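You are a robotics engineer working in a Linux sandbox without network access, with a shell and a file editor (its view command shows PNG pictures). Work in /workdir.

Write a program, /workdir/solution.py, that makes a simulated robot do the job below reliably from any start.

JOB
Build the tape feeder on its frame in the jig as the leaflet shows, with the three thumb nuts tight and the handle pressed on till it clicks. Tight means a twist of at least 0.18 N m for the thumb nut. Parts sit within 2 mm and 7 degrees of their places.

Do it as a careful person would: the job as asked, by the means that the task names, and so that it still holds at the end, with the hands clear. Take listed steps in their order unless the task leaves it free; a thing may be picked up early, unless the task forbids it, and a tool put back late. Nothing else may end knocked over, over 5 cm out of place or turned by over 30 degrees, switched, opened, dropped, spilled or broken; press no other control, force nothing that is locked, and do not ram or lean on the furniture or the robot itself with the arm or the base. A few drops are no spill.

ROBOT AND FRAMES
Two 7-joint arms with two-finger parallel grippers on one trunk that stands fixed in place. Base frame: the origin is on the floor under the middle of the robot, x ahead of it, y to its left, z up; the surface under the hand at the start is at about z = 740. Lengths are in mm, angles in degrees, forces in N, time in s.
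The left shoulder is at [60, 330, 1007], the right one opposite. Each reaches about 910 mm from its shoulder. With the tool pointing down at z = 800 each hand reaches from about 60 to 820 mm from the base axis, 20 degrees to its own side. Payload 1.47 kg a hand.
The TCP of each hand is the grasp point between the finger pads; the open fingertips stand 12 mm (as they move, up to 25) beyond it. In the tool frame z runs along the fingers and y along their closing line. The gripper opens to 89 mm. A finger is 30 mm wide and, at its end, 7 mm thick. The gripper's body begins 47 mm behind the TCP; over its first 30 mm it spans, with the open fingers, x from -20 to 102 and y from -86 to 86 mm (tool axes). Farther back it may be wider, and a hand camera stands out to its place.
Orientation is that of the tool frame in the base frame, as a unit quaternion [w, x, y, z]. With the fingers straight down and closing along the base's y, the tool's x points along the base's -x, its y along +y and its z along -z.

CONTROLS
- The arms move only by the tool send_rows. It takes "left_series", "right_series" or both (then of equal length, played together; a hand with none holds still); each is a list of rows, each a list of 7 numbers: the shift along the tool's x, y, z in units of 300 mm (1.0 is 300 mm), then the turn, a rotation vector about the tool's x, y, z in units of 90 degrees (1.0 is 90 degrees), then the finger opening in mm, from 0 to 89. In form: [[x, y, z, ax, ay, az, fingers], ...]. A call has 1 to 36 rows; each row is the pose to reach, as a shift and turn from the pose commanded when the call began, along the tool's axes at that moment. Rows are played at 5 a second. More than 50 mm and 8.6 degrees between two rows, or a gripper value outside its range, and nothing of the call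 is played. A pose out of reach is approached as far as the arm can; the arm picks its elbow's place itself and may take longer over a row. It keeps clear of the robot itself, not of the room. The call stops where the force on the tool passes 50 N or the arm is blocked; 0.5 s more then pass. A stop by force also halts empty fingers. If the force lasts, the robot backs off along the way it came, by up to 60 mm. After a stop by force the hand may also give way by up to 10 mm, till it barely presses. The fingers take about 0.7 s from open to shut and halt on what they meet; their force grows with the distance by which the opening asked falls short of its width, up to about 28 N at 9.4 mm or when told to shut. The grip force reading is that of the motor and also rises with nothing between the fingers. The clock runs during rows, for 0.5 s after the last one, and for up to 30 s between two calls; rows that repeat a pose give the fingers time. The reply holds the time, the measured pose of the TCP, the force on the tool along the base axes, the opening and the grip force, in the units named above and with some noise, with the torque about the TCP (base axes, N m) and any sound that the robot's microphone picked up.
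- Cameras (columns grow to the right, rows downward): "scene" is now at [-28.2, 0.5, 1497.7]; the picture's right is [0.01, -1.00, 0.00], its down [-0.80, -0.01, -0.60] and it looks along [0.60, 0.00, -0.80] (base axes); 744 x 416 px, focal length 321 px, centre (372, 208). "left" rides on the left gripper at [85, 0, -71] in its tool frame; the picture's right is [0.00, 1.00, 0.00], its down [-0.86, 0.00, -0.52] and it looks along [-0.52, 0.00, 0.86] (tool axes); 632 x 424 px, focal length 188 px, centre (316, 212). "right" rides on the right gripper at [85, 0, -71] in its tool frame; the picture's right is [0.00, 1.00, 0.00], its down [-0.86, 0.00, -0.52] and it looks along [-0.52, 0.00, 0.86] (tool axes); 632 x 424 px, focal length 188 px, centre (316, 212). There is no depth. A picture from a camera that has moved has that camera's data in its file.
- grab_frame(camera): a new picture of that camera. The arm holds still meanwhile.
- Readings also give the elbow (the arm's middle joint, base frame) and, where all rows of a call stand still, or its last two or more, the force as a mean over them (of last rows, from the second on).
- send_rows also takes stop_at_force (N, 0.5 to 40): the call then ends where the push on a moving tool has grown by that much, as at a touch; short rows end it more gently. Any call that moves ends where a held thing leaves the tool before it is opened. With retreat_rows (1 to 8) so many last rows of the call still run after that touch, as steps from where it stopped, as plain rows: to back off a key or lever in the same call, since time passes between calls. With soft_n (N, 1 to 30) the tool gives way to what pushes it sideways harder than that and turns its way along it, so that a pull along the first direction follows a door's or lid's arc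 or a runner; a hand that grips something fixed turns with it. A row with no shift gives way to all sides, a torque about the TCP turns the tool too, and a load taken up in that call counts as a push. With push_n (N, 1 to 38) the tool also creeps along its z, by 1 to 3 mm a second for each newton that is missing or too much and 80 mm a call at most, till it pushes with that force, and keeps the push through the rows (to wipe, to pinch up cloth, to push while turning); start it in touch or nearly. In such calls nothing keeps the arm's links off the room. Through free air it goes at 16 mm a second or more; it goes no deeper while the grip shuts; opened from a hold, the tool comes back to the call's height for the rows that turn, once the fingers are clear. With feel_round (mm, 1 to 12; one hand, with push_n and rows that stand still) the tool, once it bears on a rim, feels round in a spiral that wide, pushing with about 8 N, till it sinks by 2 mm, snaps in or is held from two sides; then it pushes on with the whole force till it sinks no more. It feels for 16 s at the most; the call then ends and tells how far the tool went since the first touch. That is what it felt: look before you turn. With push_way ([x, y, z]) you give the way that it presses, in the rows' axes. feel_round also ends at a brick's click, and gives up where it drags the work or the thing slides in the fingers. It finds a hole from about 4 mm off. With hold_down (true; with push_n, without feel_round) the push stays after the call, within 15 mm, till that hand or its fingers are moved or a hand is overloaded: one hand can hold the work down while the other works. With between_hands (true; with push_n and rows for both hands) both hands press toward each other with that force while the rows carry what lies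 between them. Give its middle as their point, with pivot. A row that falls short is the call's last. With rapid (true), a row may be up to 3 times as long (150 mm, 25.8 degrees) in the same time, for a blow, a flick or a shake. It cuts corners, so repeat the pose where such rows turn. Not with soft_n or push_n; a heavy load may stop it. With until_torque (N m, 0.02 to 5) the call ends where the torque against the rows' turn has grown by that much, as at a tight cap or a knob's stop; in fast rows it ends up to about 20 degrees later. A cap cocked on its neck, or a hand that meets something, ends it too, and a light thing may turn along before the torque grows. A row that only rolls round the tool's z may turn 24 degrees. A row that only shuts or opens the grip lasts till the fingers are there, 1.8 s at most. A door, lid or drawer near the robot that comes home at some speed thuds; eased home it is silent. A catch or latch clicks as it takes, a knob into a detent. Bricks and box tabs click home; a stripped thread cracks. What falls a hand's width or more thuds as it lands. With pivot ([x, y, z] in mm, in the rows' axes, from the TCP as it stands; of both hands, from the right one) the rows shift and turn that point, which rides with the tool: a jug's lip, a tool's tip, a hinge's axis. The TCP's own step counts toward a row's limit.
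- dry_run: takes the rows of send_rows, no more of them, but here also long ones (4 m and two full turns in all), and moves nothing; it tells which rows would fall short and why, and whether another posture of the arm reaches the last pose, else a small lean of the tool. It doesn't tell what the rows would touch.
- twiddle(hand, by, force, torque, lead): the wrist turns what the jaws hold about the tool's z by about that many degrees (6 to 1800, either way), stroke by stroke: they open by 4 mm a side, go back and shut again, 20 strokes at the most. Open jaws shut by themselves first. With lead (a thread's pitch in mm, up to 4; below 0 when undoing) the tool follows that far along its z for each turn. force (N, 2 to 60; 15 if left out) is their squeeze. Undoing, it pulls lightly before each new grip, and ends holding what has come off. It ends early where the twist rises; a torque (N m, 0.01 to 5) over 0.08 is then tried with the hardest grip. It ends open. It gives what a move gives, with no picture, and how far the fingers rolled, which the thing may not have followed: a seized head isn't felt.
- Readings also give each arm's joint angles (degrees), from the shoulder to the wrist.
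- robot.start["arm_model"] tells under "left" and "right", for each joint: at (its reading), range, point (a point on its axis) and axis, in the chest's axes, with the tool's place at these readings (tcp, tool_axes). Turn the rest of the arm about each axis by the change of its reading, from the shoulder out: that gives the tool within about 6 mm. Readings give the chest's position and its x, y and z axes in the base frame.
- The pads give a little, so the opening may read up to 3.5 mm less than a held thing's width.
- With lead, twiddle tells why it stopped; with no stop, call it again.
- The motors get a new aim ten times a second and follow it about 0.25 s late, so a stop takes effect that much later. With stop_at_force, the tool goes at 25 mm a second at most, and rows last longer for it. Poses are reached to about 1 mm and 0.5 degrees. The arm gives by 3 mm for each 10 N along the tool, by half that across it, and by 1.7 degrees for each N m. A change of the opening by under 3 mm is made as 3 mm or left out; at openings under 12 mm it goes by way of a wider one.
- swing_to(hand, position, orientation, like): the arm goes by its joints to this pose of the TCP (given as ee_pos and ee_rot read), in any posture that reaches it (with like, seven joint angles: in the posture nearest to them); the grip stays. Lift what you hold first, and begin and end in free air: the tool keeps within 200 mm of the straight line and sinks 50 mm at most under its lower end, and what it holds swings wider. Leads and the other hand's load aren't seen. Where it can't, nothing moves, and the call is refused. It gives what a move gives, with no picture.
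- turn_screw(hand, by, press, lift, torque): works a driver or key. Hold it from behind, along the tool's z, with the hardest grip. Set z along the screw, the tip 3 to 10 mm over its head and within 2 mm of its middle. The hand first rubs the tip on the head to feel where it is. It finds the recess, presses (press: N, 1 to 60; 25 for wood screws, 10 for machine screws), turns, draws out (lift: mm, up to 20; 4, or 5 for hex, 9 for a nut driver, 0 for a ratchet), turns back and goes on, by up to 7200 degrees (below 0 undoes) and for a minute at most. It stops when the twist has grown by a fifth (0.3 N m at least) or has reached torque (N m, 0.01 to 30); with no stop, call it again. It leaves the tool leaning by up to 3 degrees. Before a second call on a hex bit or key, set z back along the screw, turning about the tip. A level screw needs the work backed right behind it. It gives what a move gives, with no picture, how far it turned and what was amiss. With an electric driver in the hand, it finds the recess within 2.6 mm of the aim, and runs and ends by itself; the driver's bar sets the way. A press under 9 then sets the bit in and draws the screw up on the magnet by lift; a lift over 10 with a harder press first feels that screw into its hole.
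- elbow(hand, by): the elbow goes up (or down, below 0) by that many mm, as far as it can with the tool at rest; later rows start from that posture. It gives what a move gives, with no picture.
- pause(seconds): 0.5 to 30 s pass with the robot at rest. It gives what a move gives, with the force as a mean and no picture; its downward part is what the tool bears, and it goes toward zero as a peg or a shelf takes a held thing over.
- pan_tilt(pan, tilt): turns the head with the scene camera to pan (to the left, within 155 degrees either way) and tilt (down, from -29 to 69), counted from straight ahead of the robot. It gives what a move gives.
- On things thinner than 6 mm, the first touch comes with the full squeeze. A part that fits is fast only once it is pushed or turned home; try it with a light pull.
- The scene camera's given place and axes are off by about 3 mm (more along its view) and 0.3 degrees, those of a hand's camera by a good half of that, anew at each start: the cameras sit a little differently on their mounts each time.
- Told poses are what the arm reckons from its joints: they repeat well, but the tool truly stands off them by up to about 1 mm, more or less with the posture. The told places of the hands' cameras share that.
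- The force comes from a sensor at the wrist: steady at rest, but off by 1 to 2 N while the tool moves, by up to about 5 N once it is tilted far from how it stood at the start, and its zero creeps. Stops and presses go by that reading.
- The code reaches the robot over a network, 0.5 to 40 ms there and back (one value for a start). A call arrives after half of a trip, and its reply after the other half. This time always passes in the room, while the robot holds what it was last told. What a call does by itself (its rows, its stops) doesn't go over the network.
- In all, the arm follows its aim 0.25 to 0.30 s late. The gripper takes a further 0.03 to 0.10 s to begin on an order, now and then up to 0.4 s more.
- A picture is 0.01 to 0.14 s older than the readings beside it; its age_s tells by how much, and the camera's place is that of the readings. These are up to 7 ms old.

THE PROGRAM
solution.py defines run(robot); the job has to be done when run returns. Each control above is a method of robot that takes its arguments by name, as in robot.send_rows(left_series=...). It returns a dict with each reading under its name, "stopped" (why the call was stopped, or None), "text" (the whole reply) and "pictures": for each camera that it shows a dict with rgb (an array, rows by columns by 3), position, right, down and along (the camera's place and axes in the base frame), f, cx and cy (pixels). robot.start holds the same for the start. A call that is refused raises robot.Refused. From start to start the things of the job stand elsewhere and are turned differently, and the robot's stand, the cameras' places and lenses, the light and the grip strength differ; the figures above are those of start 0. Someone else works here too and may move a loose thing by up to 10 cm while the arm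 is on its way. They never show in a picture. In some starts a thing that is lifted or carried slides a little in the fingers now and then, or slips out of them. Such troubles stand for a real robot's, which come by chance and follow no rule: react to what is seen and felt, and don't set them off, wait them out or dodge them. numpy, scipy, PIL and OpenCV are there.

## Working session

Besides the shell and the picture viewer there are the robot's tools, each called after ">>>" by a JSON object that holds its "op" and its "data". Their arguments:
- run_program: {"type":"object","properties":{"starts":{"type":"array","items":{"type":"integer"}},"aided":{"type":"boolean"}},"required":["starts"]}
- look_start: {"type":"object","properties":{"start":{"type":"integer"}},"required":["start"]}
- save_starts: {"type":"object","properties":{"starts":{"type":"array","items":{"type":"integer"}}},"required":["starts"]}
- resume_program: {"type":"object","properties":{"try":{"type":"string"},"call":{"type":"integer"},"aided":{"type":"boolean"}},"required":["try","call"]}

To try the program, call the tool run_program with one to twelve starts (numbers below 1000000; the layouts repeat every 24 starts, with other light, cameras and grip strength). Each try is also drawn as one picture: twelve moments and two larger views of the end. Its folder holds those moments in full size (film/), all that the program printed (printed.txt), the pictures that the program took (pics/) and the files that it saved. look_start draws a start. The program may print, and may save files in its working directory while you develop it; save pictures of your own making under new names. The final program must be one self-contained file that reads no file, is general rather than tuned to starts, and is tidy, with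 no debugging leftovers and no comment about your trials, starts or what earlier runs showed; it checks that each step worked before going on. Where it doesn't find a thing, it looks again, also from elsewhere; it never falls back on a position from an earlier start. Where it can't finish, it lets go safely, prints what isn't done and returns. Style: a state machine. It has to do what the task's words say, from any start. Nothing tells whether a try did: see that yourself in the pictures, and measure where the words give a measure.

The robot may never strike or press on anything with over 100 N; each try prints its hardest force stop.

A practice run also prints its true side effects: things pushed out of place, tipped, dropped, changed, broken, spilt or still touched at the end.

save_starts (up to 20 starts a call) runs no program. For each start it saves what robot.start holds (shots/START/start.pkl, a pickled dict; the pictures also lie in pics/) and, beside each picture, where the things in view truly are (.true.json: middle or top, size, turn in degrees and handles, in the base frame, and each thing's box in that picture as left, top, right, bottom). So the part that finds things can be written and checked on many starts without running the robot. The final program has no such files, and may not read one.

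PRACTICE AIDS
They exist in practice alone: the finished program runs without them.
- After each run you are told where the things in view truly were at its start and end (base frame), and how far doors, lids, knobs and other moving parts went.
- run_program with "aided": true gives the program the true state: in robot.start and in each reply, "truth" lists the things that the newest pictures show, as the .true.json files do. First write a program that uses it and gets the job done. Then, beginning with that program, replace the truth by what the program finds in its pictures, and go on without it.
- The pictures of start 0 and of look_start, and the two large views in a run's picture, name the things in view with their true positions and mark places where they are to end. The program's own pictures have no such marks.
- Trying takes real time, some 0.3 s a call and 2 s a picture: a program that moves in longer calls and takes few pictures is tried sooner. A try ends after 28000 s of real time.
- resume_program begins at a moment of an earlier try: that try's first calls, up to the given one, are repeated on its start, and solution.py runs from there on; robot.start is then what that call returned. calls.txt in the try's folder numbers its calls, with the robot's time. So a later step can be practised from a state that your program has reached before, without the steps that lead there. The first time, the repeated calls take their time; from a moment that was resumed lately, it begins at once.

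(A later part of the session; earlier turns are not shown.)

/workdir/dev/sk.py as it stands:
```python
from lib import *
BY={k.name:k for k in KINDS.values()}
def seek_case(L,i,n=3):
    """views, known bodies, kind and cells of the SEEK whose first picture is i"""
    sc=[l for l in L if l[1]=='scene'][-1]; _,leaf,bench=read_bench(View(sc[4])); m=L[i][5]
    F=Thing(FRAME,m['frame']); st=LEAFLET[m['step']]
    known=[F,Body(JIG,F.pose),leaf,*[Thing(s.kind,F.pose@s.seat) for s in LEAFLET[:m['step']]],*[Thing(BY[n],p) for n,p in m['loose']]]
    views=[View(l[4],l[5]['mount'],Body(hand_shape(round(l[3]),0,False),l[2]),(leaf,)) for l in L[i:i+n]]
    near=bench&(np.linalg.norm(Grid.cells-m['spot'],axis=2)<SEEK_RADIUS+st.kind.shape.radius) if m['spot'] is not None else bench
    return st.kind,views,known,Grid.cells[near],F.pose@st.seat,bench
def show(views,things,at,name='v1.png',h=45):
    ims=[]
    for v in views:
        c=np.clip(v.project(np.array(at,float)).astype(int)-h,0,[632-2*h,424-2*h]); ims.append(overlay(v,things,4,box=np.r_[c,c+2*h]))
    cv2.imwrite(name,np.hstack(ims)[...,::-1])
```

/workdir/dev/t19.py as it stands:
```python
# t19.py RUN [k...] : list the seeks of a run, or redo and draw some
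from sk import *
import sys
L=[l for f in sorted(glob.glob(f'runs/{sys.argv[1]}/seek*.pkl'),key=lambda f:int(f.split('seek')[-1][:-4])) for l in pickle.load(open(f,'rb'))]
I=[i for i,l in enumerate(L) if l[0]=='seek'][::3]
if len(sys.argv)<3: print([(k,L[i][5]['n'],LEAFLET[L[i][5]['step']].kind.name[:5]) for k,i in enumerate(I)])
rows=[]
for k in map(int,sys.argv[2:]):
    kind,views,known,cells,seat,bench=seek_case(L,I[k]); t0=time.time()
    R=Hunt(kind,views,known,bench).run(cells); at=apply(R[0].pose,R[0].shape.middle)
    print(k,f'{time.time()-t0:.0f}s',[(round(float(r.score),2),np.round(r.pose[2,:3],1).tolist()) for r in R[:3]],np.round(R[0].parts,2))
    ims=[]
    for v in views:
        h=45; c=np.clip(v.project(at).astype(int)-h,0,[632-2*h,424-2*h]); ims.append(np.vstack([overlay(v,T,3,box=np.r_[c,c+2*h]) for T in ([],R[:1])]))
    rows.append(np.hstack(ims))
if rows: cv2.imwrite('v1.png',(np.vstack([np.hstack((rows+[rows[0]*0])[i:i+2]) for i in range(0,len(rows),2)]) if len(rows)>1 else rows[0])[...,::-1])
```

```bash
cd /workdir && awk '/^  36[0-9] /{p=1} /^  385 /{p=0} p' runs/026_start83/trace.txt | cut -c1-200; python dev/t19.py 026_start83 | cut -c1-600;  ls runs/026_start77 runs/026_start80
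```

```text
  360 t655 1 l  p[576.5 -137.1 775.7] F[-0.1 0.3 -0.2] T[-0.04 0.02 -0.01] w15.1/27.9 j7 -33.0  
  361 pic 108 left
  held [-9.08 -6.48 -22.27 -2.98 125.82 125.96] score 0.66 moved [1.05 0.08 -0.32 -0.01 0.08 -0.00]
CARRY latch lever
  362 t657 3 l {'stop_at_force': 12} p[576.4 -136.6 787.5] F[0.0 0.1 -0.6] T[0.00 0.03 -0.01] w15.1/28.1 j7 -32.9  
  363 t659 9 l  p[450.2 -119.2 826.0] F[0.1 0.1 -0.6] T[0.00 0.03 -0.01] w14.8/28.0 j7 7.9  
SET_DOWN latch lever
  364 t662 12 l  p[450.6 -120.0 790.3] F[0.1 -0.1 -1.1] T[-0.06 0.12 -0.04] w14.8/27.7 j7 -31.5  
  365 t666 20 l {'stop_at_force': 3} p[450.8 -120.5 775.5] F[0.2 -0.2 -0.2] T[-0.08 0.10 -0.06] w14.8/27.7 j7 -32.8 TOUCH 
  366 t668 3 l  p[449.9 -120.7 775.5] F[0.3 -0.3 -0.9] T[-0.03 0.12 -0.06] w22.0/0.1 j7 -32.9  
  367 t669 4 l  p[459.7 -104.6 791.2] F[0.0 -0.3 -1.0] T[-0.06 0.11 -0.05] w22.0/0.1 j7 -32.9  
  368 t672 9 l  p[460.1 -104.7 830.8] F[-0.1 0.2 -0.4] T[-0.02 0.02 -0.02] w22.0/0.0 j7 6.3  
SEEK latch lever
  369 t675 10 l  p[445.3 -133.1 830.4] F[-0.1 0.2 -0.4] T[-0.03 -0.01 -0.01] w88.9/0.1 j7 72.8  
  370 t676 elbow l {'hand': 'left', 'by': 300} p[445.2 -133.0 830.3] F[-0.3 0.5 -0.1] T[-0.07 -0.03 -0.02] w88.9/0.1 j7 83.0  
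  371 pic 109 left
  372 t679 12 l  p[445.1 -132.6 830.0] F[-0.2 0.1 -0.3] T[-0.02 0.00 -0.01] w88.9/0.1 j7 1.1  
  373 pic 110 left
  374 t683 12 l  p[445.7 -132.6 830.0] F[0.0 0.1 -0.2] T[-0.02 0.02 -0.02] w88.9/0.0 j7 -82.4  
  375 pic 111 left
  located [431 -146 748] lean92 s1.87 ; [431 -146 749] lean92 s1.85 [0.42 1.03 -1.16 0.90]
  TRUE [431 -146 749] 90
  plan left cost 8.3 w14 [431.9 -145.5 771.6 136.1 -10.5 -2.3] [450.0 -120.0 773.5 118.0 10.0 50.0] part [437.5 -139.9] 93.4 score 1.87
GRASP latch lever
  376 t696 17 l  p[431.1 -146.2 798.9] F[0.0 0.7 -0.3] T[-0.10 0.03 0.00] w23.8/0.1 j7 9.3  
  377 t698 9 l {'stop_at_force': 6} p[431.5 -145.3 771.5] F[0.0 0.3 -0.5] T[-0.04 0.03 -0.01] w23.8/0.1 j7 9.4  
  378 pic 112 left
  379 t700 1 l  p[432.0 -145.7 771.9] F[0.3 0.4 0.5] T[-0.05 0.01 0.00] w15.1/27.9 j7 9.1  
  380 pic 113 left
  held [-4.37 -7.15 -22.91 -13.40 -120.80 -120.33] score 0.75 moved [0.11 -0.00 0.01 0.00 0.05 -0.00]
CARRY latch lever
  381 t702 3 l {'stop_at_force': 12} p[432.1 -145.4 783.6] F[0.2 0.3 -0.4] T[-0.03 0.05 -0.01] w15.1/27.8 j7 9.0  
  382 t704 6 l  p[450.0 -119.5 811.7] F[0.0 0.2 -0.6] T[-0.02 0.02 -0.01] w15.1/27.1 j7 -8.1  
SET_DOWN latch lever
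  383 t707 13 l  p[449.5 -119.9 788.5] F[0.2 -0.1 -1.0] T[-0.05 0.11 -0.04] w15.1/27.9 j7 -44.2  
  384 t711 20 l {'stop_at_force': 3} p[450.6 -120.1 773.8] F[-0.1 0.0 -0.4] T[-0.03 0.14 -0.06] w15.1/28.1 j7 -44.9 TOUCH 
[(0, 67, 'white'), (1, 86, 'white'), (2, 169, 'stepp'), (3, 209, 'contr'), (4, 251, 'guide'), (5, 269, 'guide'), (6, 290, 'guide'), (7, 349, 'latch'), (8, 371, 'latch'), (9, 389, 'latch'), (10, 409, 'latch'), (11, 432, 'latch'), (12, 458, 'latch'), (13, 484, 'latch'), (14, 508, 'latch'), (15, 527, 'latch'), (16, 627, 'side '), (17, 677, 'thumb'), (18, 770, 'thumb'), (19, 792, 'thumb'), (20, 814, 'thumb'), (21, 936, 'thumb'), (22, 961, 'thumb'), (23, 986, 'thumb')]
runs/026_start77:
pics
printed.txt
solution.py
trace.txt

runs/026_start80:
calls.txt
film
film.png
pics
printed.txt
solution.py
trace.txt
```

```bash
cd /workdir && wc -l src/*.py && cat mk.sh && cat src/00_head.py src/10_models.py
```

```text
  244 src/00_head.py
  178 src/10_models.py
  273 src/20_vision.py
  139 src/25_fallen.py
  171 src/30_arm.py
  200 src/40_plan.py
  565 src/50_job.py
 1770 total
cat src/[0-8]*.py dev/hook.py "$@" > solution.py && python -c "import ast;ast.parse(open('solution.py').read())"
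"""Builds the tape feeder on its frame, in the order of the leaflet.

Lengths are in mm, angles in degrees, forces in N. A pose is a 4 x 4 matrix. A stance is a hand's
[x, y, z, yaw, tilt, roll]: its TCP, its turn about the vertical, its lean about the closing line,
and the slope of that line.
The hand's own axes have z up along the fingers, y along the closing line and the camera at -x.
"""
import itertools
import math
from contextlib import suppress
from dataclasses import dataclass, replace
from enum import Enum, auto
from functools import cache, cached_property, partial

import cv2
import numpy as np
from scipy.optimize import least_squares
from scipy.spatial import ConvexHull
from scipy.spatial.transform import Rotation

BENCH_Z = 740.0


# ---------------------------------------------------------------- geometry

def pose_of(x, y, z, yaw=0.0, tilt=0.0, roll=0.0):
    (c, s), (ct, st), (cr, sr) = ((math.cos(a), math.sin(a)) for a in map(math.radians, (yaw, tilt, roll)))
    return np.array([[c * ct - s * sr * st, -s * cr, c * st + s * sr * ct, x],
                     [s * ct + c * sr * st, c * cr, s * st - c * sr * ct, y],
                     [-cr * st, sr, cr * ct, z], [0, 0, 0, 1]])


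def twist(values):
    """The pose of a shift (three values) and a rotation vector (three more)."""
    pose = np.eye(4)
    pose[:3, :3] = cv2.Rodrigues(np.radians(np.asarray(values[3:], float)))[0]
    pose[:3, 3] = values[:3]
    return pose


def twist_of(pose):
    return np.r_[pose[:3, 3], Rotation.from_matrix(pose[:3, :3]).as_rotvec(degrees=True)]


def inverse(pose):
    return np.linalg.inv(pose)


def apply(pose, points):
    return np.asarray(points, float) @ pose[:3, :3].T + pose[:3, 3]


def yaw_of(pose):
    return math.degrees(math.atan2(-pose[0, 1], pose[1, 1]))


def tilt_and_roll(pose):
    return np.degrees([math.atan2(-pose[2, 0], pose[2, 2]), math.asin(np.clip(pose[2, 1], -1, 1))])


def lean_of(pose):
    return math.degrees(math.acos(np.clip(pose[2, 2], -1, 1)))


def wrap(angle, period=360.0):
    return (angle + period / 2) % period - period / 2


def apart(a, b):
    """The level distance between two poses."""
    return float(np.linalg.norm(a[:2, 3] - b[:2, 3]))


@dataclass
class Prism:
    """An upright convex prism; without height it is a mark on a face.

    `edges` tells which of its edges show in pictures: t(op), b(ottom), s(ides).
    """
    outline: np.ndarray
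    low: float
    high: float
    edges: str = "t"


def disc(x, y, radius, low, high, edges="t", sides=None):
    count = sides or int(np.clip(2.4 * radius, 12, 48))
    angles = np.arange(count) * 2 * np.pi / count
    reach = radius / math.cos(math.pi / count)
    corners = np.stack([x + reach * np.sin(angles), y - reach * np.cos(angles)], 1)
    return Prism(corners, low, high, edges)


def block(x, y, length, width, low, high, edges="t"):
    corners = np.array([[-1, -1], [1, -1], [1, 1], [-1, 1]]) * [length / 2, width / 2] + [x, y]
    return Prism(corners, low, high, edges)


def ring(x, y, radius, z):
    return disc(x, y, radius, z, z)


class Shape:
    """A thing made of prisms: tells its visible edges, what it hides and how near points are."""

    def __init__(self, *prisms, spacing=2.5):
        self.prisms, self.firsts = prisms, []
        planes, samples, wire = [], [], []
        for prism in prisms:
            sides = np.roll(prism.outline, -1, 0) - prism.outline
            lengths = np.linalg.norm(sides, axis=1)
            ways = np.c_[sides / lengths[:, None], np.zeros(len(sides))]
            normals = np.cross(ways, [0, 0, 1])
            if prism.high > prism.low:
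                self.firsts.append(len(planes))
                planes += [[*n, -n[:2] @ p] for n, p in zip(normals, prism.outline)]
                planes += [[0, 0, 1, -prism.high], [0, 0, -1, prism.low]]
            for i, corner in enumerate(prism.outline):
                wire += [[*(corner + f * sides[i]), z] for z in {prism.low, prism.high}
                         for f in (0, *self._spread(lengths[i], 4.0))]
                for key, z in (("t", prism.high), ("b", prism.low)):
                    if key in prism.edges:
                        samples += [[[*(corner + f * sides[i]), z], ways[i], ways[i], -ways[i]]
                                    for f in self._spread(lengths[i], spacing)]
                if "s" in prism.edges:
                    height = prism.high - prism.low
                    samples += [[[*corner, prism.low + f * height], [0, 0, 1], normals[i - 1], normals[i]]
                                for f in self._spread(height, spacing)]
        self.planes = np.array(planes, float)
        self.samples = np.array(samples, float).reshape(-1, 4, 3)
        self.wire = np.array(wire)
        self.box = self.wire.min(0), self.wire.max(0)
        self.radius = float(np.linalg.norm(self.wire[:, :2], axis=1).max())

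    @staticmethod
    def _spread(length, spacing):
        count = max(1, round(length / spacing))
        return (np.arange(count) + 0.5) / count

    @cached_property
    def all_round(self):
        """The same shape with all of its edges, for seeing it from any side."""
        return Shape(*(replace(prism, edges="tbs" if prism.high > prism.low + 3 else "tb")
                       if prism.high > prism.low + 1.5 else prism for prism in self.prisms))

    @cached_property
    def filling(self):
        """Points that fill the shape evenly."""
        points = np.random.default_rng(0).uniform(*self.box, (8000, 3))
        return points[self.distance(points) < 0]

    @cached_property
    def middle(self):
        return self.filling.mean(0)

    @cached_property
    def hull(self):
        """The faces of its hull: their normals, each divided by the face's distance from the middle."""
        planes = np.unique(ConvexHull(self.wire - self.middle).equations.round(5), axis=0)
        return planes[:, :3] / -planes[:, 3:]

    @cached_property
    def rests(self):
        """For each face of the hull, which way is up in the shape's axes once it has toppled from there."""
        downs = self.hull
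        for _ in range(12):
            downs = self.hull[(downs @ self.hull.T).argmax(1)]
        return -downs / np.linalg.norm(downs, axis=1, keepdims=True)

    def settle(self, ups):
        """Which ways end up, in the shape's axes, when it is left on the bench with those ways up."""
        return self.rests[(ups @ self.hull.T).argmin(-1)]

    @cached_property
    def aspects(self):
        """Ways to look at the shape, and for each of them some points on the edges seen and their directions."""
        sights = Rotation.random(300, 0).apply([0, 0, 1])
        seen = [np.stack(self.edges(self.middle + 200 * sight), 1) for sight in sights]
        return sights, np.array([edges[np.linspace(0, len(edges) - 1, 56).astype(int)] for edges in seen])

    @cached_property
    def usual_count(self):
        """How many points on its edges show, on the average."""
        return np.mean([len(self.edges(self.middle + 200 * sight)[0]) for sight in self.aspects[0][:40]])

    def encloses(self, points, margin):
        return ((points > self.box[0] - margin) & (points < self.box[1] + margin)).all(-1)

    def distance(self, points):
        """How far each point is outside the shape, at the least; below zero inside."""
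        depth = points @ self.planes[:, :3].T + self.planes[:, 3]
        return np.maximum.reduceat(depth, self.firsts, axis=1).min(1)

    def hides(self, points, eye):
        depth = points @ self.planes[:, :3].T + self.planes[:, 3] + 0.1
        slope = (eye - points) @ self.planes[:, :3].T
        slope[slope == 0] = 1e-9
        crossing = -depth / slope
        enter = np.maximum.reduceat(np.where(slope < 0, crossing, 0), self.firsts, axis=1)
        leave = np.minimum.reduceat(np.where(slope > 0, crossing, 1), self.firsts, axis=1)
        return (np.maximum(enter, 0) < np.minimum(leave, 1)).any(1)

    def edges(self, eye):
        """Points on the edges that show from `eye`, and the edges' directions there."""
        points, ways, before, after = self.samples.transpose(1, 0, 2)
        sight = eye - points
        outline = (sight * before).sum(1) * (sight * after).sum(1) <= 0
        points, ways = points[outline], ways[outline]
        shown = ~self.hides(points, eye)
        return points[shown], ways[shown]


@dataclass(eq=False)
class Body:
    shape: Shape
    pose: np.ndarray
    clear: bool = False

    @property
    def wire(self):
        return apply(self.pose, self.shape.wire)

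    @property
    def lowest(self):
        return float(self.wire[:, 2].min())

    @property
    def reach(self):
        """How far the body extends from its origin, seen from above, at the most."""
        return self.shape.radius + self.shape.box[1][2] * np.linalg.norm(self.pose[:2, 2])

    def hides(self, points, eye):
        back = inverse(self.pose)
        return self.shape.hides(apply(back, points), apply(back, eye))

    def gap(self, other, within=25.0):
        """The room between two bodies, as far as it is under `within`."""
        gap = within
        for one, two in ((self, other), (other, self)):
            points = apply(inverse(one.pose) @ two.pose, two.shape.wire)
            near = one.shape.encloses(points, within)
            if near.any():
                gap = min(gap, float(one.shape.distance(points[near]).min()))
        return gap


# ---------------------------------------------------------------- the feeder

@dataclass(frozen=True)
class Grip:
    """Where the fingers take a part, in the part's axes."""
    width: float
    depth: float                # the height of the fingertips over the part's base
    yaw: float = 0.0            # 0: closing along the part's y
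    x: float = 0.0
    slides: tuple = (0, -5, 5)  # where the middle of upright pads may lie, across the closing line
    cost: float = 0.0
    spare: float = 6.0          # how far the fingers open to let go


@dataclass(eq=False)
class Kind:
    name: str
    shape: Shape
    paint: str                  # the colour by which it is found ...
    patch: tuple                # ... and the x, y, z and breadth of that colour
    period: float = 0.0         # the turn after which it looks the same; 0 if it is round
    grips: tuple = ()
    least: float = 0.66         # the share of its edges that must show in a picture
    clear: bool = False
    other_paints: tuple = ()    # the colours that show when it has fallen over
    reversible: bool = False    # whether it is the same upside down

    @property
    def play(self):
        """How far its turn between flat pads is in doubt: only a long part shows it better than they set it."""
        return 1.0 if self.shape.radius > 100 else 0.05

    @cached_property
    def painted(self):
        """Points in the coloured portion of the part."""
        x, y, z, _ = self.patch
        if self.clear:
            return np.array([[x + a, y + b, z] for a in range(-40, 41, 5) for b in (-3, 3)])
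        return self.shape.filling[:40]

    def alike(self, one, two, shift, turn):
        """Whether two poses of the part are all one, to within that shift and turn."""
        change = inverse(one) @ two
        return np.linalg.norm(change[:3, 3]) < shift and lean_of(change) < turn \
            and (not self.period or abs(wrap(yaw_of(change), self.period)) < turn)


def bore(height, x=0, y=0):
    return [ring(x, y, 2.5, z) for z in (0, height)]


def wheel(radius, height, *more):
    return Shape(disc(0, 0, radius, 0, height, "tbs"), *bore(height), *more, spacing=2.0)


def gear(radius, height):
    return Shape(disc(0, 0, radius, 0, 5, "tb"), disc(0, 0, 7.7, 5, height, "s"), *bore(height))


def pin(x, y, top, shoulder=0.0, radius=2.2):
    foot = [disc(x, y, 4.5, 0, shoulder, "tbs")] if shoulder else []
    return [*foot, disc(x, y, radius, shoulder, top - 1.5, "s"), disc(x, y, radius, shoulder, top, "")]


def standoff(x, y):
    post = disc(x, y, 4.76, 0, STANDOFF_TOP, "tbs", sides=6)
    return [post, disc(x, y, 2.5, STANDOFF_TOP, STUD_TOP - 1.5, "s"), disc(x, y, 2.5, 0, STUD_TOP, "")]


PLATE_Z = BENCH_Z + 11.7        # the frame's axes: x along it, z up from the top of its plate
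STANDOFF_TOP, STUD_TOP = 21.7, 33.3
STUDS = ((-141, -32), (39, 32), (143, 1))

FRAME = Kind("frame", Shape(
    block(0, 0, 310, 102, -3.7, 0), block(176, 25, 42, 32, -3.7, 0), block(176, 24.7, 21, 4.8, 0, 14, "tbs"),
    block(3, -47.6, 296, 5, 0, 21.3, "tbs"), block(-16, 48.4, 154, 5, 0, 21.3, "tbs"),
    *pin(-72.8, -14.7, 21), *pin(-102.4, -9.5, 21, 5), *pin(-123, 15, 21, 10.5),
    *pin(-38.6, 5.3, 15), *pin(-38.6, -34.7, 15), *pin(-2, -3, 12, 4.7), *pin(56, -31, 12, 4.7),
    *pin(-61, 27, 21), *pin(-9, 29, 21), *pin(97, -25, 21), *pin(87, 25, 21), *pin(116.5, 25, 21),
    *pin(137, -17, 8, radius=1.3), *pin(137, -33, 8, radius=1.3),
    *(prism for stud in STUDS for prism in standoff(*stud)), spacing=4.0), "grey", (20.5, 0, 0, 90), 360,
    least=0.4)
JIG = Shape(
    block(20.5, 0, 371, 125, -11.7, -3.7, "tb"), block(-160, -20, 10, 30, -3.7, 1.5), block(200.5, 24.5, 7, 25, -3.7, 1.5),
    *(block(x, y, 30, 10, -3.7, 1.5) for x, y in ((-34, 56.5), (104.5, 56.5), (-88, -56.5), (102, -56.5))),
    *(disc(x, y, 4.2, -3.7, -1) for x in (-155, 195) for y in (-53.5, 53.5)), spacing=4.0)

WHITE_GEAR = Kind("white gear", gear(21.2, 20.5), "white", (0, 0, 5, 30), 0, (Grip(14.7, 7.5),),
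                  other_paints=("grey",))
YELLOW_GEAR = Kind("yellow gear", gear(22.0, 14), "yellow", (0, 0, 5, 30), 0, (Grip(14.7, 6.3),))
SPROCKET = Kind("sprocket wheel", Shape(disc(0, 0, 23.2, 0, 10), *bore(10), ring(0, 0, 5, 10), ring(0, 0, 8.85, 10)),
                "grey", (0, 0, 10, 33), grips=(Grip(46.7, 2.0),), other_paints=("yellow",))
STEPPER = Kind("stepper drive", Shape(
    *(block(0, 0, 27.7, 27.7, z, z + 2, "tb") for z in (6.3, 19)), block(0, 0, 14.2, 12, 21, 21),
    Prism(np.array([[-3, -4], [3, -4], [4, -3], [4, 3], [3, 4], [-3, 4], [-4, 3], [-4, -3]]) * 3.44, 8.3, 19, "s"),
    *(disc(6, y, 5.2, 0, 8) for y in (-20, 20)), *bore(8, 6, -20), *bore(8, 6, 20), disc(0, 0, 5.2, 0, 6.3, ""),
    spacing=2.0), "grey", (0, 0, 21, 22), 360, (Grip(27.5, 10.0, x=-6, slides=(-7.5,)), Grip(27.5, 9.0, 90, cost=1)),
    other_paints=("yellow",))
CARD = Kind("control card", Shape(
    block(0, 0, 70, 40, 0, 1.8), block(-2, 0, 26, 14, 1.8, 12.5, "tbs"), block(-2, 0, 20.6, 7.7, 12.5, 12.5),
    block(21.9, 6.9, 11, 11, 1.8, 2.8), block(-24.6, -9, 7.9, 5.9, 1.8, 2.8), spacing=2.0),
    "white", (-2, 0, 11, 15), 360, (Grip(14.0, 3.8, x=-2, slides=(0,)), Grip(26.0, 4.5, 90, -2, cost=1.5)),
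    other_paints=("grey", "deep green"))
ROLLER = Kind("guide roller", wheel(7, 20.5), "orange", (0, 0, 14, 12), grips=(Grip(14.1, 4.0),), reversible=True)
LEVER = Kind("latch lever", Shape(
    disc(-37, 0, 8, 0, 14, "tbs"), *bore(14, -37), block(-1, 0, 60, 12, 0, 14, "tb"),
    block(36.7, 0, 16, 20, 0, 18.3, "tbs"), spacing=2.0), "red", (0, 0, 12, 24), 360,
    (Grip(12.0, 4.0, x=-15, slides=(0,), spare=3.3), Grip(12.0, 3.0, x=10, slides=(0,), cost=1)), 0.62)
PEEL_WHEEL = Kind("peel wheel", wheel(18, 17, ring(0, 0, 5.9, 17), ring(0, 0, 12.9, 17)), "blue",
                  (0, 0, 14, 27), grips=(Grip(36.0, 3.5),))
PINCH_WHEEL = Kind("pinch wheel", wheel(11, 17), "purple", (0, 0, 14, 18), grips=(Grip(22.1, 3.5),),
                   reversible=True)
COVER = Kind("side cover", Shape(
    block(0, 0, 306, 100, 0, 3), block(0, 0, 60, 14, 3, 17, "tbs"), block(0, -39, 90, 12.2, 3, 3),
    Prism(np.array([[-145, 39], [-128.7, 32], [-128.7, 46]]), 3, 3), *(ring(*stud, 6.4, 3) for stud in STUDS)),
    "yellow", (0, -39, 3, 27), 360, (Grip(14.1, 5.0, slides=(0,)), Grip(60.0, 5.0, 90, cost=1)), 0.36, True)
NUT = Kind("thumb nut", Shape(
    disc(0, 0, 12.6, 3.5, 14, "tbs"), disc(0, 0, 7, 0, 3.5, ""), ring(0, 0, 5, 14), *bore(14),
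    spacing=2.0), "dark", (0, 0, 12, 21), grips=(Grip(25.6, 4.0, slides=(0,), spare=12),))
HANDLE = Kind("handle", Shape(block(0, 0, 38, 22, 0, 25.7, "tbs"), block(0, 0, 22, 5.5, 0, 0), spacing=2.0),
              "blue", (0, 0, 20, 24), 180, (Grip(22.1, 7.0, slides=(0,)), Grip(38.0, 7.0, 90, cost=1)), 0.72)


@dataclass(eq=False)
class Step:
    """A part and its seat in the frame's axes; `entry` is how far over the seat it meets its pins."""
    kind: Kind
    seat: np.ndarray
    entry: float


LEAFLET = (
    Step(WHITE_GEAR, pose_of(-72.8, -14.7, 0), 21),
    Step(YELLOW_GEAR, pose_of(-102.4, -9.5, 5), 16),
    Step(SPROCKET, pose_of(-123, 15, 10.5), 10.5),
    Step(STEPPER, pose_of(-44.6, -14.7, 0), 15),
    Step(CARD, pose_of(27, -17, 4.7), 7.3),
    Step(ROLLER, pose_of(-61, 27, 0), 21),
    Step(ROLLER, pose_of(-9, 29, 0), 21),
    Step(LEVER, pose_of(134, -25, 0), 21),
    Step(PINCH_WHEEL, pose_of(116.5, 25, 0), 21),
    Step(PEEL_WHEEL, pose_of(87, 25, 0), 21),
    Step(COVER, pose_of(0, 0, STANDOFF_TOP), STUD_TOP - STANDOFF_TOP),
    *(Step(NUT, pose_of(*stud, STANDOFF_TOP + 3), STUD_TOP - STANDOFF_TOP - 3) for stud in STUDS),
    Step(HANDLE, pose_of(176, 24.7, 0), 14),
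)


class Thing(Body):
    """A part where it is thought to be; `fallen` if it does not stand upright on the bench or its seat."""

    def __init__(self, kind, pose, fallen=False):
        super().__init__(kind.shape.all_round if fallen else kind.shape, pose, kind.clear)
        self.kind, self.fallen, self.score = kind, fallen, 0.0


# ---------------------------------------------------------------- the hand

def finger_reach(opening):
    """How far the fingertips stand beyond the TCP."""
    return float(np.interp(opening, (0, 15, 25, 35, 45, 55, 70, 89),
                           (24.5, 25.2, 25.1, 24.5, 23.4, 21.8, 18.5, 12.2)))


@cache
def hand_shape(opening, spare=0.0, whole=True):
    """The room of fingers that open by `spare` more, and of the body; if whole, with camera and wrist."""
    tip, inner = -finger_reach(opening), opening / 2
    prisms = [block(-6, 0, 60, 116, 47, 140, "")]
    for side in (-1, 1):
        for length, thickness, low, high in ((30, 6.5, 0, 42), (19, 12, 10, 42), (34, 40, 38, 47 - tip)):
            thickness += spare / 2
            prisms.append(block(0, side * (inner + thickness / 2), length, thickness, tip + low, tip + high, ""))
    if whole:
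        prisms += [block(-72, 0, 76, 56, 47, 110, ""), disc(0, 0, 55, 120, 300, "", sides=8)]
    return Shape(*prisms)
```

```bash
cd /workdir && cat src/20_vision.py src/25_fallen.py
```

```text
# ---------------------------------------------------------------- pictures

ON_BENCH = (15, 15, 0.01, 0.01, 0.01, 15)       # how far a fit may stray: three shifts, three turns
FAR_REACHES = (3, 3, 2, 2, 1.5, 1.5)             # how many pixels off an edge is sought, round by round
HUES = {"red": (0, 14), "orange": (24, 13), "yellow": (49, 13), "blue": (214, 20), "purple": (268, 25)}


def ramp(values, none, full):
    return np.clip((values - none) / (full - none), 0, 1)


def sample(image, pixels, blend=cv2.INTER_LINEAR):
    """The image's values at an array of rows of pixel places."""
    return cv2.remap(image, pixels.astype(np.float32), None, blend)


class Grid:
    """The bench top as an array of cells, with x along its first index."""
    PITCH = 3.0
    cells = np.stack(np.meshgrid(np.arange(220, 1040, PITCH), np.arange(-660, 661, PITCH), indexing="ij"), 2)

    @staticmethod
    @cache
    def points(z):
        return np.dstack([Grid.cells, np.full(Grid.cells.shape[:2], z)])

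    @staticmethod
    def outside(body, margin):
        points = apply(inverse(body.pose), Grid.points(BENCH_Z + 5))
        near = body.shape.encloses(points, margin)
        near[near] = body.shape.distance(points[near]) <= margin
        return ~near


class View:
    """A picture with its camera's pose, and the hand that is in the way."""

    def __init__(self, picture, mount=np.eye(4), hand=None, screens=()):
        self.told = np.eye(4)
        self.told[:3] = np.array([picture[key] for key in ("right", "down", "along", "position")]).T
        self.told[:3, :3] = Rotation.from_matrix(self.told[:3, :3]).as_matrix()
        self.pose, self.hand, self.screens = self.told @ mount, hand, screens
        self.focal, self.centre = picture["f"], np.array([picture["cx"], picture["cy"]]) - 0.5
        self.rgb = picture["rgb"].astype(np.float32)
        self.paints = {}

    @property
    def eye(self):
        return self.pose[:3, 3]

    def project(self, points):
        local = (points - self.eye) @ self.pose[:3, :3]
        return self.centre + self.focal * local[..., :2] / np.maximum(local[..., 2:], 1.0)

    def shows(self, points, screens=()):
        pixels = self.project(points)
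        shown = ((pixels > 4) & (pixels < np.array(self.rgb.shape[1::-1]) - 5)).all(1)
        for screen in (self.hand, *screens):
            if screen and shown.any():
                shown[shown] = ~screen.hides(points[shown], self.eye)
        return shown

    def bench_mask(self, bench):
        """For each pixel, 1 if it looks at the bench, past the hand and the screens."""
        rows, columns = self.rgb.shape[:2]
        pixels = np.stack(np.meshgrid(np.arange(2, columns, 4), np.arange(2, rows, 4)), 2)
        rays = np.dstack([pixels - self.centre, np.full(pixels.shape[:2], self.focal)]) @ self.pose[:3, :3].T
        points = self.eye + rays * (BENCH_Z - self.eye[2]) / np.minimum(rays[..., 2:], -1)
        mask = sample(bench.astype(np.float32), ((points[..., :2] - Grid.cells[0, 0]) / Grid.PITCH)[..., ::-1])
        mask *= self.shows(points.reshape(-1, 3), self.screens).reshape(mask.shape)
        return cv2.resize(cv2.erode(mask, np.ones((3, 3))), (columns, rows))

    def shows_well(self, point, radius):
        """Whether all round a point on the bench shows from close by and not too aslant."""
        offset = point - self.eye
        around = point + (radius + 12) * np.array([[1, 0, 0], [-1, 0, 0], [0, 1, 0], [0, -1, 0], [0, 0, 0]])
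        return np.linalg.norm(offset[:2]) < -offset[2] and self.shows(around, self.screens).all()

    def outline(self, body, screens=()):
        """The visible points on a body's edges, their pixels, and the edges' normals in the picture."""
        points, ways = body.shape.edges(apply(inverse(body.pose), self.eye))
        points, ways = apply(body.pose, points), ways @ body.pose[:3, :3].T
        pixels = self.project(points)
        along = self.project(points + 0.1 * ways) - pixels
        length = np.linalg.norm(along, axis=1)
        keep = self.shows(points, screens) & (length > 0.02)
        return points[keep], pixels[keep], along[keep, ::-1] * [-1, 1] / length[keep, None]

    def edge_offsets(self, pixels, normals, reach):
        """Looks for an edge along each normal; tells how far off and how strong it is."""
        steps = np.arange(-reach - 1, reach + 1.01, 0.25)
        lines = pixels[:, None] + steps[:, None] * normals[:, None]
        aside = 0.7 * normals[:, None, ::-1] * [-1, 1]
        profile = sum(sample(self.rgb, lines + k * aside, cv2.INTER_CUBIC) for k in range(-2, 3)) / 5
        slope = np.linalg.norm(profile[:, 4:] - profile[:, :-4], axis=2)
        before, here, after, steps = slope[:, :-2], slope[:, 1:-1], slope[:, 2:], steps[3:-3]
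        merit = ((here >= before) & (here >= after)) * np.sqrt(here) * np.exp(-0.5 * (steps / (0.8 * reach)) ** 2)
        best = np.arange(len(pixels)), merit.argmax(1)
        bend = np.minimum(before[best] - 2 * here[best] + after[best], -1e-6)
        offsets = steps[best[1]] + 0.25 * np.clip(0.5 * (before[best] - after[best]) / bend, -1, 1)
        return offsets, here[best] * (merit[best] > 0)

    def hits(self, body, screens=()):
        """For each visible point on a body's edges, how surely the picture has an edge there."""
        _, pixels, normals = self.outline(body, screens)
        if len(pixels) < 8:
            return np.zeros(0)
        offsets, strength = self.edge_offsets(pixels, normals, 1.5)
        return ramp(strength, 6, 14) * ramp(abs(offsets), 1.3, 0.7)

    @cached_property
    def grain(self):
        """For each pixel, how clear an edge it lies on, by twice the angle of the edge's normal."""
        soft = cv2.GaussianBlur(self.rgb, (0, 0), 0.7)
        across, down = (cv2.Sobel(soft, -1, *order) / 8 for order in ((1, 0), (0, 1)))
        tensor = np.stack([(across ** 2 - down ** 2).sum(2), 2 * (across * down).sum(2)], 2)
        return cv2.GaussianBlur(tensor / (np.linalg.norm(tensor, axis=2, keepdims=True) + 40), (0, 0), 0.7)

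    @cached_property
    def trust(self):
        """How well each cell of the bench shows: best from close by and straight above."""
        points = Grid.points(BENCH_Z + 10)
        pixels, height = self.project(points), self.eye[2] - BENCH_Z
        last_row = self.project(self.hand.wire)[:, 1].min()
        slant = np.linalg.norm(Grid.cells - self.eye[:2], axis=2) / height
        shown = ((pixels > 3) & (pixels < [self.rgb.shape[1] - 4, last_row])).all(2) & (slant < 1.5)
        for screen in self.screens:
            shown[shown] = ~screen.hides(points[shown], self.eye)
        inside = cv2.distanceTransform(shown.astype(np.uint8), cv2.DIST_L2, 3) * Grid.PITCH
        return (ramp(inside, 0, 45) ** 3 / (height * (1 + slant ** 2)) ** 2).astype(np.float32)

    def onto_bench(self, image, z):
        return sample(image, self.project(Grid.points(z)))

    def paint(self, name):
        """For each pixel, how well it has that colour."""
        if name not in self.paints:
            hue, saturation, value = cv2.split(cv2.cvtColor(self.rgb, cv2.COLOR_RGB2HSV))
            green = ramp((self.rgb[..., 1] - self.rgb[..., 0]) / (value + 20), 0.06, 0.14)
            green *= ramp(abs(hue - 150), 50, 40)
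            level = value / np.median(value[green > 0.5]) if (green > 0.5).any() else value / 120
            grey = (1 - green) * ramp(saturation * value / (value + 30), 0.3, 0.2)
            self.paints.update(green=green, grey=grey, white=grey * ramp(level, 1.0, 1.3),
                               dark=grey * ramp(level, 1.0, 0.7))
            usual = np.median(saturation[green > 0.5]) if (green > 0.5).any() else 0.45
            self.paints["deep green"] = green * ramp(saturation - usual, 0.1, 0.22)
            for colour, (middle, breadth) in HUES.items():
                self.paints[colour] = ramp(abs(wrap(hue - middle)), breadth + 3, breadth - 3) \
                    * ramp(saturation, 0.2, 0.35) * ramp(level, 0.35, 0.6)
        return self.paints[name]


def refine(body, views, spread=ON_BENCH, axes=None, screens=(), reaches=(3, 2, 1.5, 1.5)):
    """Moves a body till its edges lie on those in the pictures; tells the share of them that do.

    `spread` is how far it is likely to be off, along and about `axes` (its own, if none are given).
    """
    start, axes = body.pose, body.pose if axes is None else axes
    back, firmness = inverse(axes), 1 / np.square(spread)
    shift = np.zeros(6)
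    for reach in reaches:
        matrix, pull = np.diag(firmness), -firmness * shift
        for view in views:
            points, pixels, normals = view.outline(body, screens)
            if len(points) < 8:
                continue
            offsets, strength = view.edge_offsets(pixels, normals, reach)
            slopes = np.stack([((view.project(points + 0.1 * axis) - pixels) * normals).sum(1) * 10
                               for axis in axes[:3, :3].T], 1)
            rows = np.c_[slopes, np.radians(np.cross(apply(back, points), slopes))]
            weights = 3 * ramp(strength, 6, 30) / (1 + (offsets / (0.3 * reach)) ** 2)
            matrix, pull = matrix + rows.T @ (rows * weights[:, None]), pull + rows.T @ (weights * offsets)
        shift = shift + np.linalg.solve(matrix, pull)
        body.pose = axes @ twist(shift) @ back @ start
    hits = np.concatenate([[], *(view.hits(body, screens) for view in views)])
    return hits.sum() / max(len(hits), 25)


def match(kind, view, spot, radius, yaws=None, z=BENCH_Z, spread=ON_BENCH):
    """The thing of that kind which fits the picture best with its patch near `spot`."""
    if yaws is None:
        yaws = np.arange(0, kind.period or 1, np.clip(180 / kind.shape.radius, 3, 10))
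    pitch = 1.2 * np.linalg.norm(view.eye - [*spot, z]) / view.focal
    span = np.arange(-radius, radius + pitch, pitch)
    shifts = np.array([[a, b, 0] for a in span for b in span if math.hypot(a, b) <= radius])
    trials = []
    for yaw in yaws:
        pose = pose_of(*spot, z, yaw) @ pose_of(-kind.patch[0], -kind.patch[1], 0)
        points, _, normals = view.outline(Body(kind.shape, pose))
        if len(points) >= 8:
            stride = 1 + len(points) // 160
            points, (across, down) = points[::stride], normals[::stride].T
            grain = sample(view.grain, view.project(points + shifts[:, None]))
            merit = np.maximum(grain[..., 0] * (across ** 2 - down ** 2) + grain[..., 1] * 2 * across * down, 0)
            merit = merit.sum(1) / max(len(points), 25)
            trials.append((merit.max(), yaw, pose_of(*shifts[merit.argmax()]) @ pose))
    things, tried = [], []
    for _, yaw, pose in sorted(trials, key=lambda trial: -trial[0]):
        if len(tried) < 3 and all(abs(wrap(yaw - other, kind.period)) > 25 for other in tried):
            tried.append(yaw)
            things.append(Thing(kind, pose))
            things[-1].score = refine(things[-1], [view], spread)
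    return max(things, key=lambda thing: thing.score, default=None)


def detect(kind, views, area):
    """The things within `area` that look like that kind, the likeliest first."""
    z, breadth = BENCH_Z + kind.patch[2], round(kind.patch[3] / Grid.PITCH) | 1
    trust = np.array([view.trust for view in views])
    paint = sum(view.trust * view.onto_bench(view.paint(kind.paint), z) for view in views)
    paint *= area / (trust.sum(0) + 1e-9)
    heat = cv2.GaussianBlur(paint, (0, 0), breadth / 3) - 0.5 * cv2.blur(paint, (3 * breadth,) * 2)
    things = []
    for _ in range(6 if kind.clear else 16):
        cell = np.unravel_index(heat.argmax(), heat.shape)
        if heat[cell] < 0.2:
            break
        spot, view = Grid.cells[cell], views[trust[:, cell[0], cell[1]].argmax()]
        heat[np.linalg.norm(Grid.cells - spot, axis=2) < 0.7 * kind.patch[3] + 6] = 0
        thing = match(kind, view, spot, 5 + 0.1 * kind.shape.radius + 0.1 * kind.patch[3])
        if thing and thing.score > kind.least:
            things.append(thing)
    return sorted(things, key=lambda thing: -thing.score)


def read_bench(view):
    """From the scene camera: the middle and yaw of the jig, the leaflet on its stand, and the bench's cells."""
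    green = (view.onto_bench(view.paint("green"), BENCH_Z + 4) > 0.4).astype(np.uint8)
    _, labels, sizes, _ = cv2.connectedComponentsWithStats(cv2.medianBlur(green, 3))
    bare = (labels == np.argmax(np.r_[0, sizes[1:, cv2.CC_STAT_AREA]])).astype(np.uint8)
    large = cv2.morphologyEx(cv2.medianBlur(1 - bare, 7), cv2.MORPH_OPEN, np.ones((21, 21)))
    count, labels = cv2.connectedComponents(large)
    jigs, leaflet = [], None
    for label in range(1, count):
        cells = Grid.cells[labels == label]
        middle, sides, yaw = cv2.minAreaRect(cells.astype(np.float32))
        misfit = np.linalg.norm(np.sort(sides)[::-1] - (JIG.box[1] - JIG.box[0])[:2])
        if abs(middle[1]) < 400 and (labels[-1] == label).sum() * Grid.PITCH > 250:
            leaflet = fit_leaflet(cells)
        elif misfit < 90:
            jigs.append((misfit, pose_of(*middle, PLATE_Z, yaw + 90 * (sides[0] < sides[1]))))
    top = cv2.fillConvexPoly(np.zeros_like(bare), cv2.convexHull(cv2.findNonZero(bare)), 1)
    return min(jigs, key=lambda jig: jig[0], default=(0, None))[1], leaflet, cv2.erode(top, np.ones((7, 7))) > 0


def fit_leaflet(cells):
    """A wall that leans back from the near edge of the cells which the leaflet hides."""
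    columns = np.unique(cells[:, 1])
    front = np.array([cells[cells[:, 1] == y, 0].min() for y in columns])
    on_edge = abs(columns - np.median(columns)) < 120
    for _ in range(3):
        slope, offset = np.polyfit(columns[on_edge], front[on_edge], 1)
        on_edge = abs(front - slope * columns - offset) < 20
    ends = columns[on_edge][[0, -1]]
    pose = pose_of(slope * ends.mean() + offset - 4, ends.mean(), BENCH_Z, -math.degrees(math.atan(slope)), 26)
    return Body(Shape(block(150, 0, 300, np.ptp(ends) + 20, 0, 310, "")), pose)


def calibrate(sightings, frame):
    """A camera's true place on its mount, and the frame's pose, from (view, frame as seen in it) pairs."""
    def misfit(values):
        mount, pose = twist(values[:6]), frame @ pose_of(*values[6:])
        errors = [values[:6] / (2, 2, 2, 0.3, 0.3, 0.3), [(pose[2, 3] - PLATE_Z) / 0.1]]
        for view, seen in sightings:
            middle = apply(inverse(seen), view.hand.pose[:3, 3])[0]
            marks = [[middle + a, b, 0] for a in (-60, 60) for b in (-45, 45)]
            errors += list(apply(view.told @ mount @ inverse(view.pose) @ seen, marks) - apply(pose, marks))
        return np.concatenate(errors)

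    values = least_squares(misfit, np.zeros(10), loss="soft_l1").x
    return twist(values[:6]), frame @ pose_of(*values[6:])


# ---------------------------------------------------------------- finding a part that has fallen

QUARTER_TURNS = Rotation.create_group("O")
HALF_TURNS = Rotation.create_group("D2")[1:]


def pick_varied(middles, merits, count):
    """The indices of so many of the best, with those marked down that crowd in one place."""
    order = np.argsort(-merits)
    _, places = np.unique(middles[order, :2] // 60, axis=0, return_inverse=True)
    crowd = np.cumsum(places[:, None] == np.arange(places.max() + 1), 0)[np.arange(len(order)), places]
    return order[np.argsort(0.04 * np.log(crowd) - merits[order])[:count]]


class Clues:
    """What a view shows of a part's colours, and of edges that no known body accounts for."""

    def __init__(self, view, kind, known, bench):
        self.view, self.kind = view, kind
        unknown = view.bench_mask(bench)
        bare = unknown.copy()
        for body in known:
            for pixel in np.rint(view.outline(body)[1]).astype(int):
                cv2.circle(unknown, pixel.tolist(), 3, 0, -1)
            if body.shape.radius < 60 and view.shows(body.pose[None, :3, 3]).all():
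                cv2.fillConvexPoly(bare, cv2.convexHull(view.project(body.wire).astype(np.int32)), 0)
        edges = view.grain * unknown[..., None]
        paint = np.max([view.paint(name) for name in (kind.paint, *kind.other_paints)], 0)
        self.edges = 0.6 * edges + cv2.GaussianBlur(edges, (0, 0), 3)
        self.paint = cv2.GaussianBlur(paint, (0, 0), 1.5)
        self.hint = cv2.GaussianBlur(np.linalg.norm(edges, axis=2) * bare, (0, 0), 10) * cv2.blur(paint * bare, (9, 9))

    def covers(self, points):
        near = np.linalg.norm(points - self.view.eye, axis=1) < 2.2 * (self.view.eye[2] - BENCH_Z)
        return near & self.view.shows(points, self.view.screens)

    def merits(self, middles, turns):
        """How well the part fits with its middle at each of those places, turned in each of those ways."""
        view, shape = self.view, self.kind.shape.all_round
        sights, aspects = shape.aspects
        aspect = aspects[(turns.inv().apply(view.eye - middles) @ sights.T).argmax(1)]
        axes = turns.as_matrix().transpose(0, 2, 1)
        pixels, ahead, inner = (view.project((points - shape.middle) @ axes + middles[:, None])
                                for points in (aspect[:, :, 0], aspect.sum(2), self.kind.painted))
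        across, down = np.moveaxis(ahead - pixels, 2, 0)
        grain = sample(self.edges, pixels)
        agreement = grain[..., 0] * (down ** 2 - across ** 2) - grain[..., 1] * 2 * across * down
        edges = (np.maximum(agreement, 0) / (across ** 2 + down ** 2 + 0.1)).mean(1)
        return edges + 0.5 * sample(self.paint, inner).mean(1)


class Hunt:
    """A search in several views for a part that may lie in any way, on the bench or on what stands there."""

    def __init__(self, kind, views, known, bench):
        self.kind, self.shape, self.known = kind, kind.shape.all_round, known
        self.clues = [Clues(view, kind, known, bench) for view in views]
        self.random = np.random.default_rng(0)

    def covered(self, points):
        return np.array([clue.covers(points) for clue in self.clues])

    def rate(self, middles, turns, covered):
        merits = np.zeros(len(middles))
        for clue, covers in zip(self.clues, covered):
            if covers.any():
                merits[covers] += clue.merits(middles[covers], turns[covers])
        return merits / (covered.sum(0) + 0.5)

    def scatter(self, cells, count=30000):
        """Draws middles and turns at random: mostly where the clues point, and often as the part would come to rest."""
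        random = self.random
        places = np.dstack([random.choice(cells, (400, 200)), BENCH_Z + 62 * random.random((400, 200)) ** 1.5])
        hints = np.array([sample(clue.hint, clue.view.project(places)).ravel() for clue in self.clues])
        places = places.reshape(-1, 3)
        covered = self.covered(places)
        odds = np.exp(3 * (covered * np.log(hints + 1e-3)).sum(0) / np.maximum(covered.sum(0), 1))
        odds = odds * covered.sum(0).clip(0, 3) + 1e-15
        middles = random.choice(places, count, p=odds / odds.sum())
        ups = self.shape.settle(random.normal(0, 1, (count, 3)) + [0, 0, 9 * self.kind.clear])
        x, y, z = (ups + random.normal(0, 1, (count, 3)) * random.choice((0.03, 0.2, 0.8), (count, 1))).T
        turns = Rotation.from_euler("ZYZ", np.c_[random.uniform(0, math.tau, count), -np.arctan2(np.hypot(x, y), z),
                                                 -np.arctan2(y, x)])
        return middles + turns.apply(self.shape.middle - self.kind.painted.mean(0)), turns

    def climb(self, middles, turns, stages):
        """Improves the best poses by random steps; each stage tells how many, how often and how far."""
        covered = self.covered(middles)
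        merits = self.rate(middles, turns, covered)
        for count, rounds, stride in stages:
            best = pick_varied(middles, merits, count)
            middles, turns, merits, covered = middles[best], turns[best], merits[best], covered[:, best]
            for _ in range(rounds):
                shifts, swings = self.random.normal(0, stride, (2, len(best), 3)) * self.random.random((2, len(best), 1))
                moved, turned = middles + shifts, Rotation.from_rotvec(1.5 * swings / self.shape.radius) * turns
                trial = self.rate(moved, turned, covered)
                better = trial > merits
                middles[better], merits[better] = moved[better], trial[better]
                turns = Rotation.from_quat(np.where(better[:, None], turned.as_quat(), turns.as_quat()))
        poses = []
        for index in pick_varied(middles, merits, len(merits)):
            pose = twist([*middles[index], *turns[index].as_rotvec(degrees=True)]) @ pose_of(*-self.shape.middle)
            if len(poses) < 12 and not any(self.kind.alike(pose, other, 5, 20) for other in poses):
                poses.append(pose)
        return poses

    def turned(self, poses, turns):
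        """Those poses, each turned about the part's middle in each of those ways."""
        middle = pose_of(*self.shape.middle)
        return np.array([pose @ middle @ twist([0, 0, 0, *turn]) @ inverse(middle)
                         for pose in poses for turn in turns.as_rotvec(degrees=True)])

    def split(self, poses):
        return poses[:, :3] @ np.r_[self.shape.middle, 1], Rotation.from_matrix(poses[:, :3, :3])

    def judge(self, pose):
        """Fits the part to the views from that pose; its score tells of edges, colour and footing."""
        thing = Thing(self.kind, pose, fallen=True)
        covered = self.covered(apply(pose, [self.shape.middle]))
        views = [clue.view for clue, covers in zip(self.clues, covered) if covers[0]]
        screens = [body for body in self.known if not body.clear]
        refine(thing, views, (5, 5, 5, 12, 12, 12), screens=screens, reaches=FAR_REACHES)
        hits = np.concatenate([[], *(view.hits(thing, screens) for view in views)])
        evidence = (hits - 0.4).sum() / (self.shape.usual_count * (len(views) + 0.5))
        merit = self.rate(*self.split(thing.pose[None]), covered)[0]
        footing = min(thing.lowest - BENCH_Z, *(thing.gap(body) for body in self.known))
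        thing.score = 2 * evidence + merit + 0.02 * thing.pose[2, 2] - 0.1 * max(0, abs(footing) - 2)
        thing.parts = evidence, merit, footing, hits.mean() if len(hits) else 0
        return thing

    def run(self, cells, guesses=()):
        """The things that the part may be, over those cells, the likeliest first."""
        poses = self.climb(*self.scatter(cells), ((4000, 10, 4.0), (1000, 20, 2.0), (300, 30, 1.0)))
        poses += self.climb(*self.split(self.turned(poses, QUARTER_TURNS)), ((200, 25, 2.0), (60, 30, 1.0)))
        things = sorted(map(self.judge, (*guesses, *poses)), key=lambda thing: -thing.score)
        things += map(self.judge, self.turned([thing.pose for thing in things[:2]], HALF_TURNS))
        return sorted(things, key=lambda thing: -thing.score)
```

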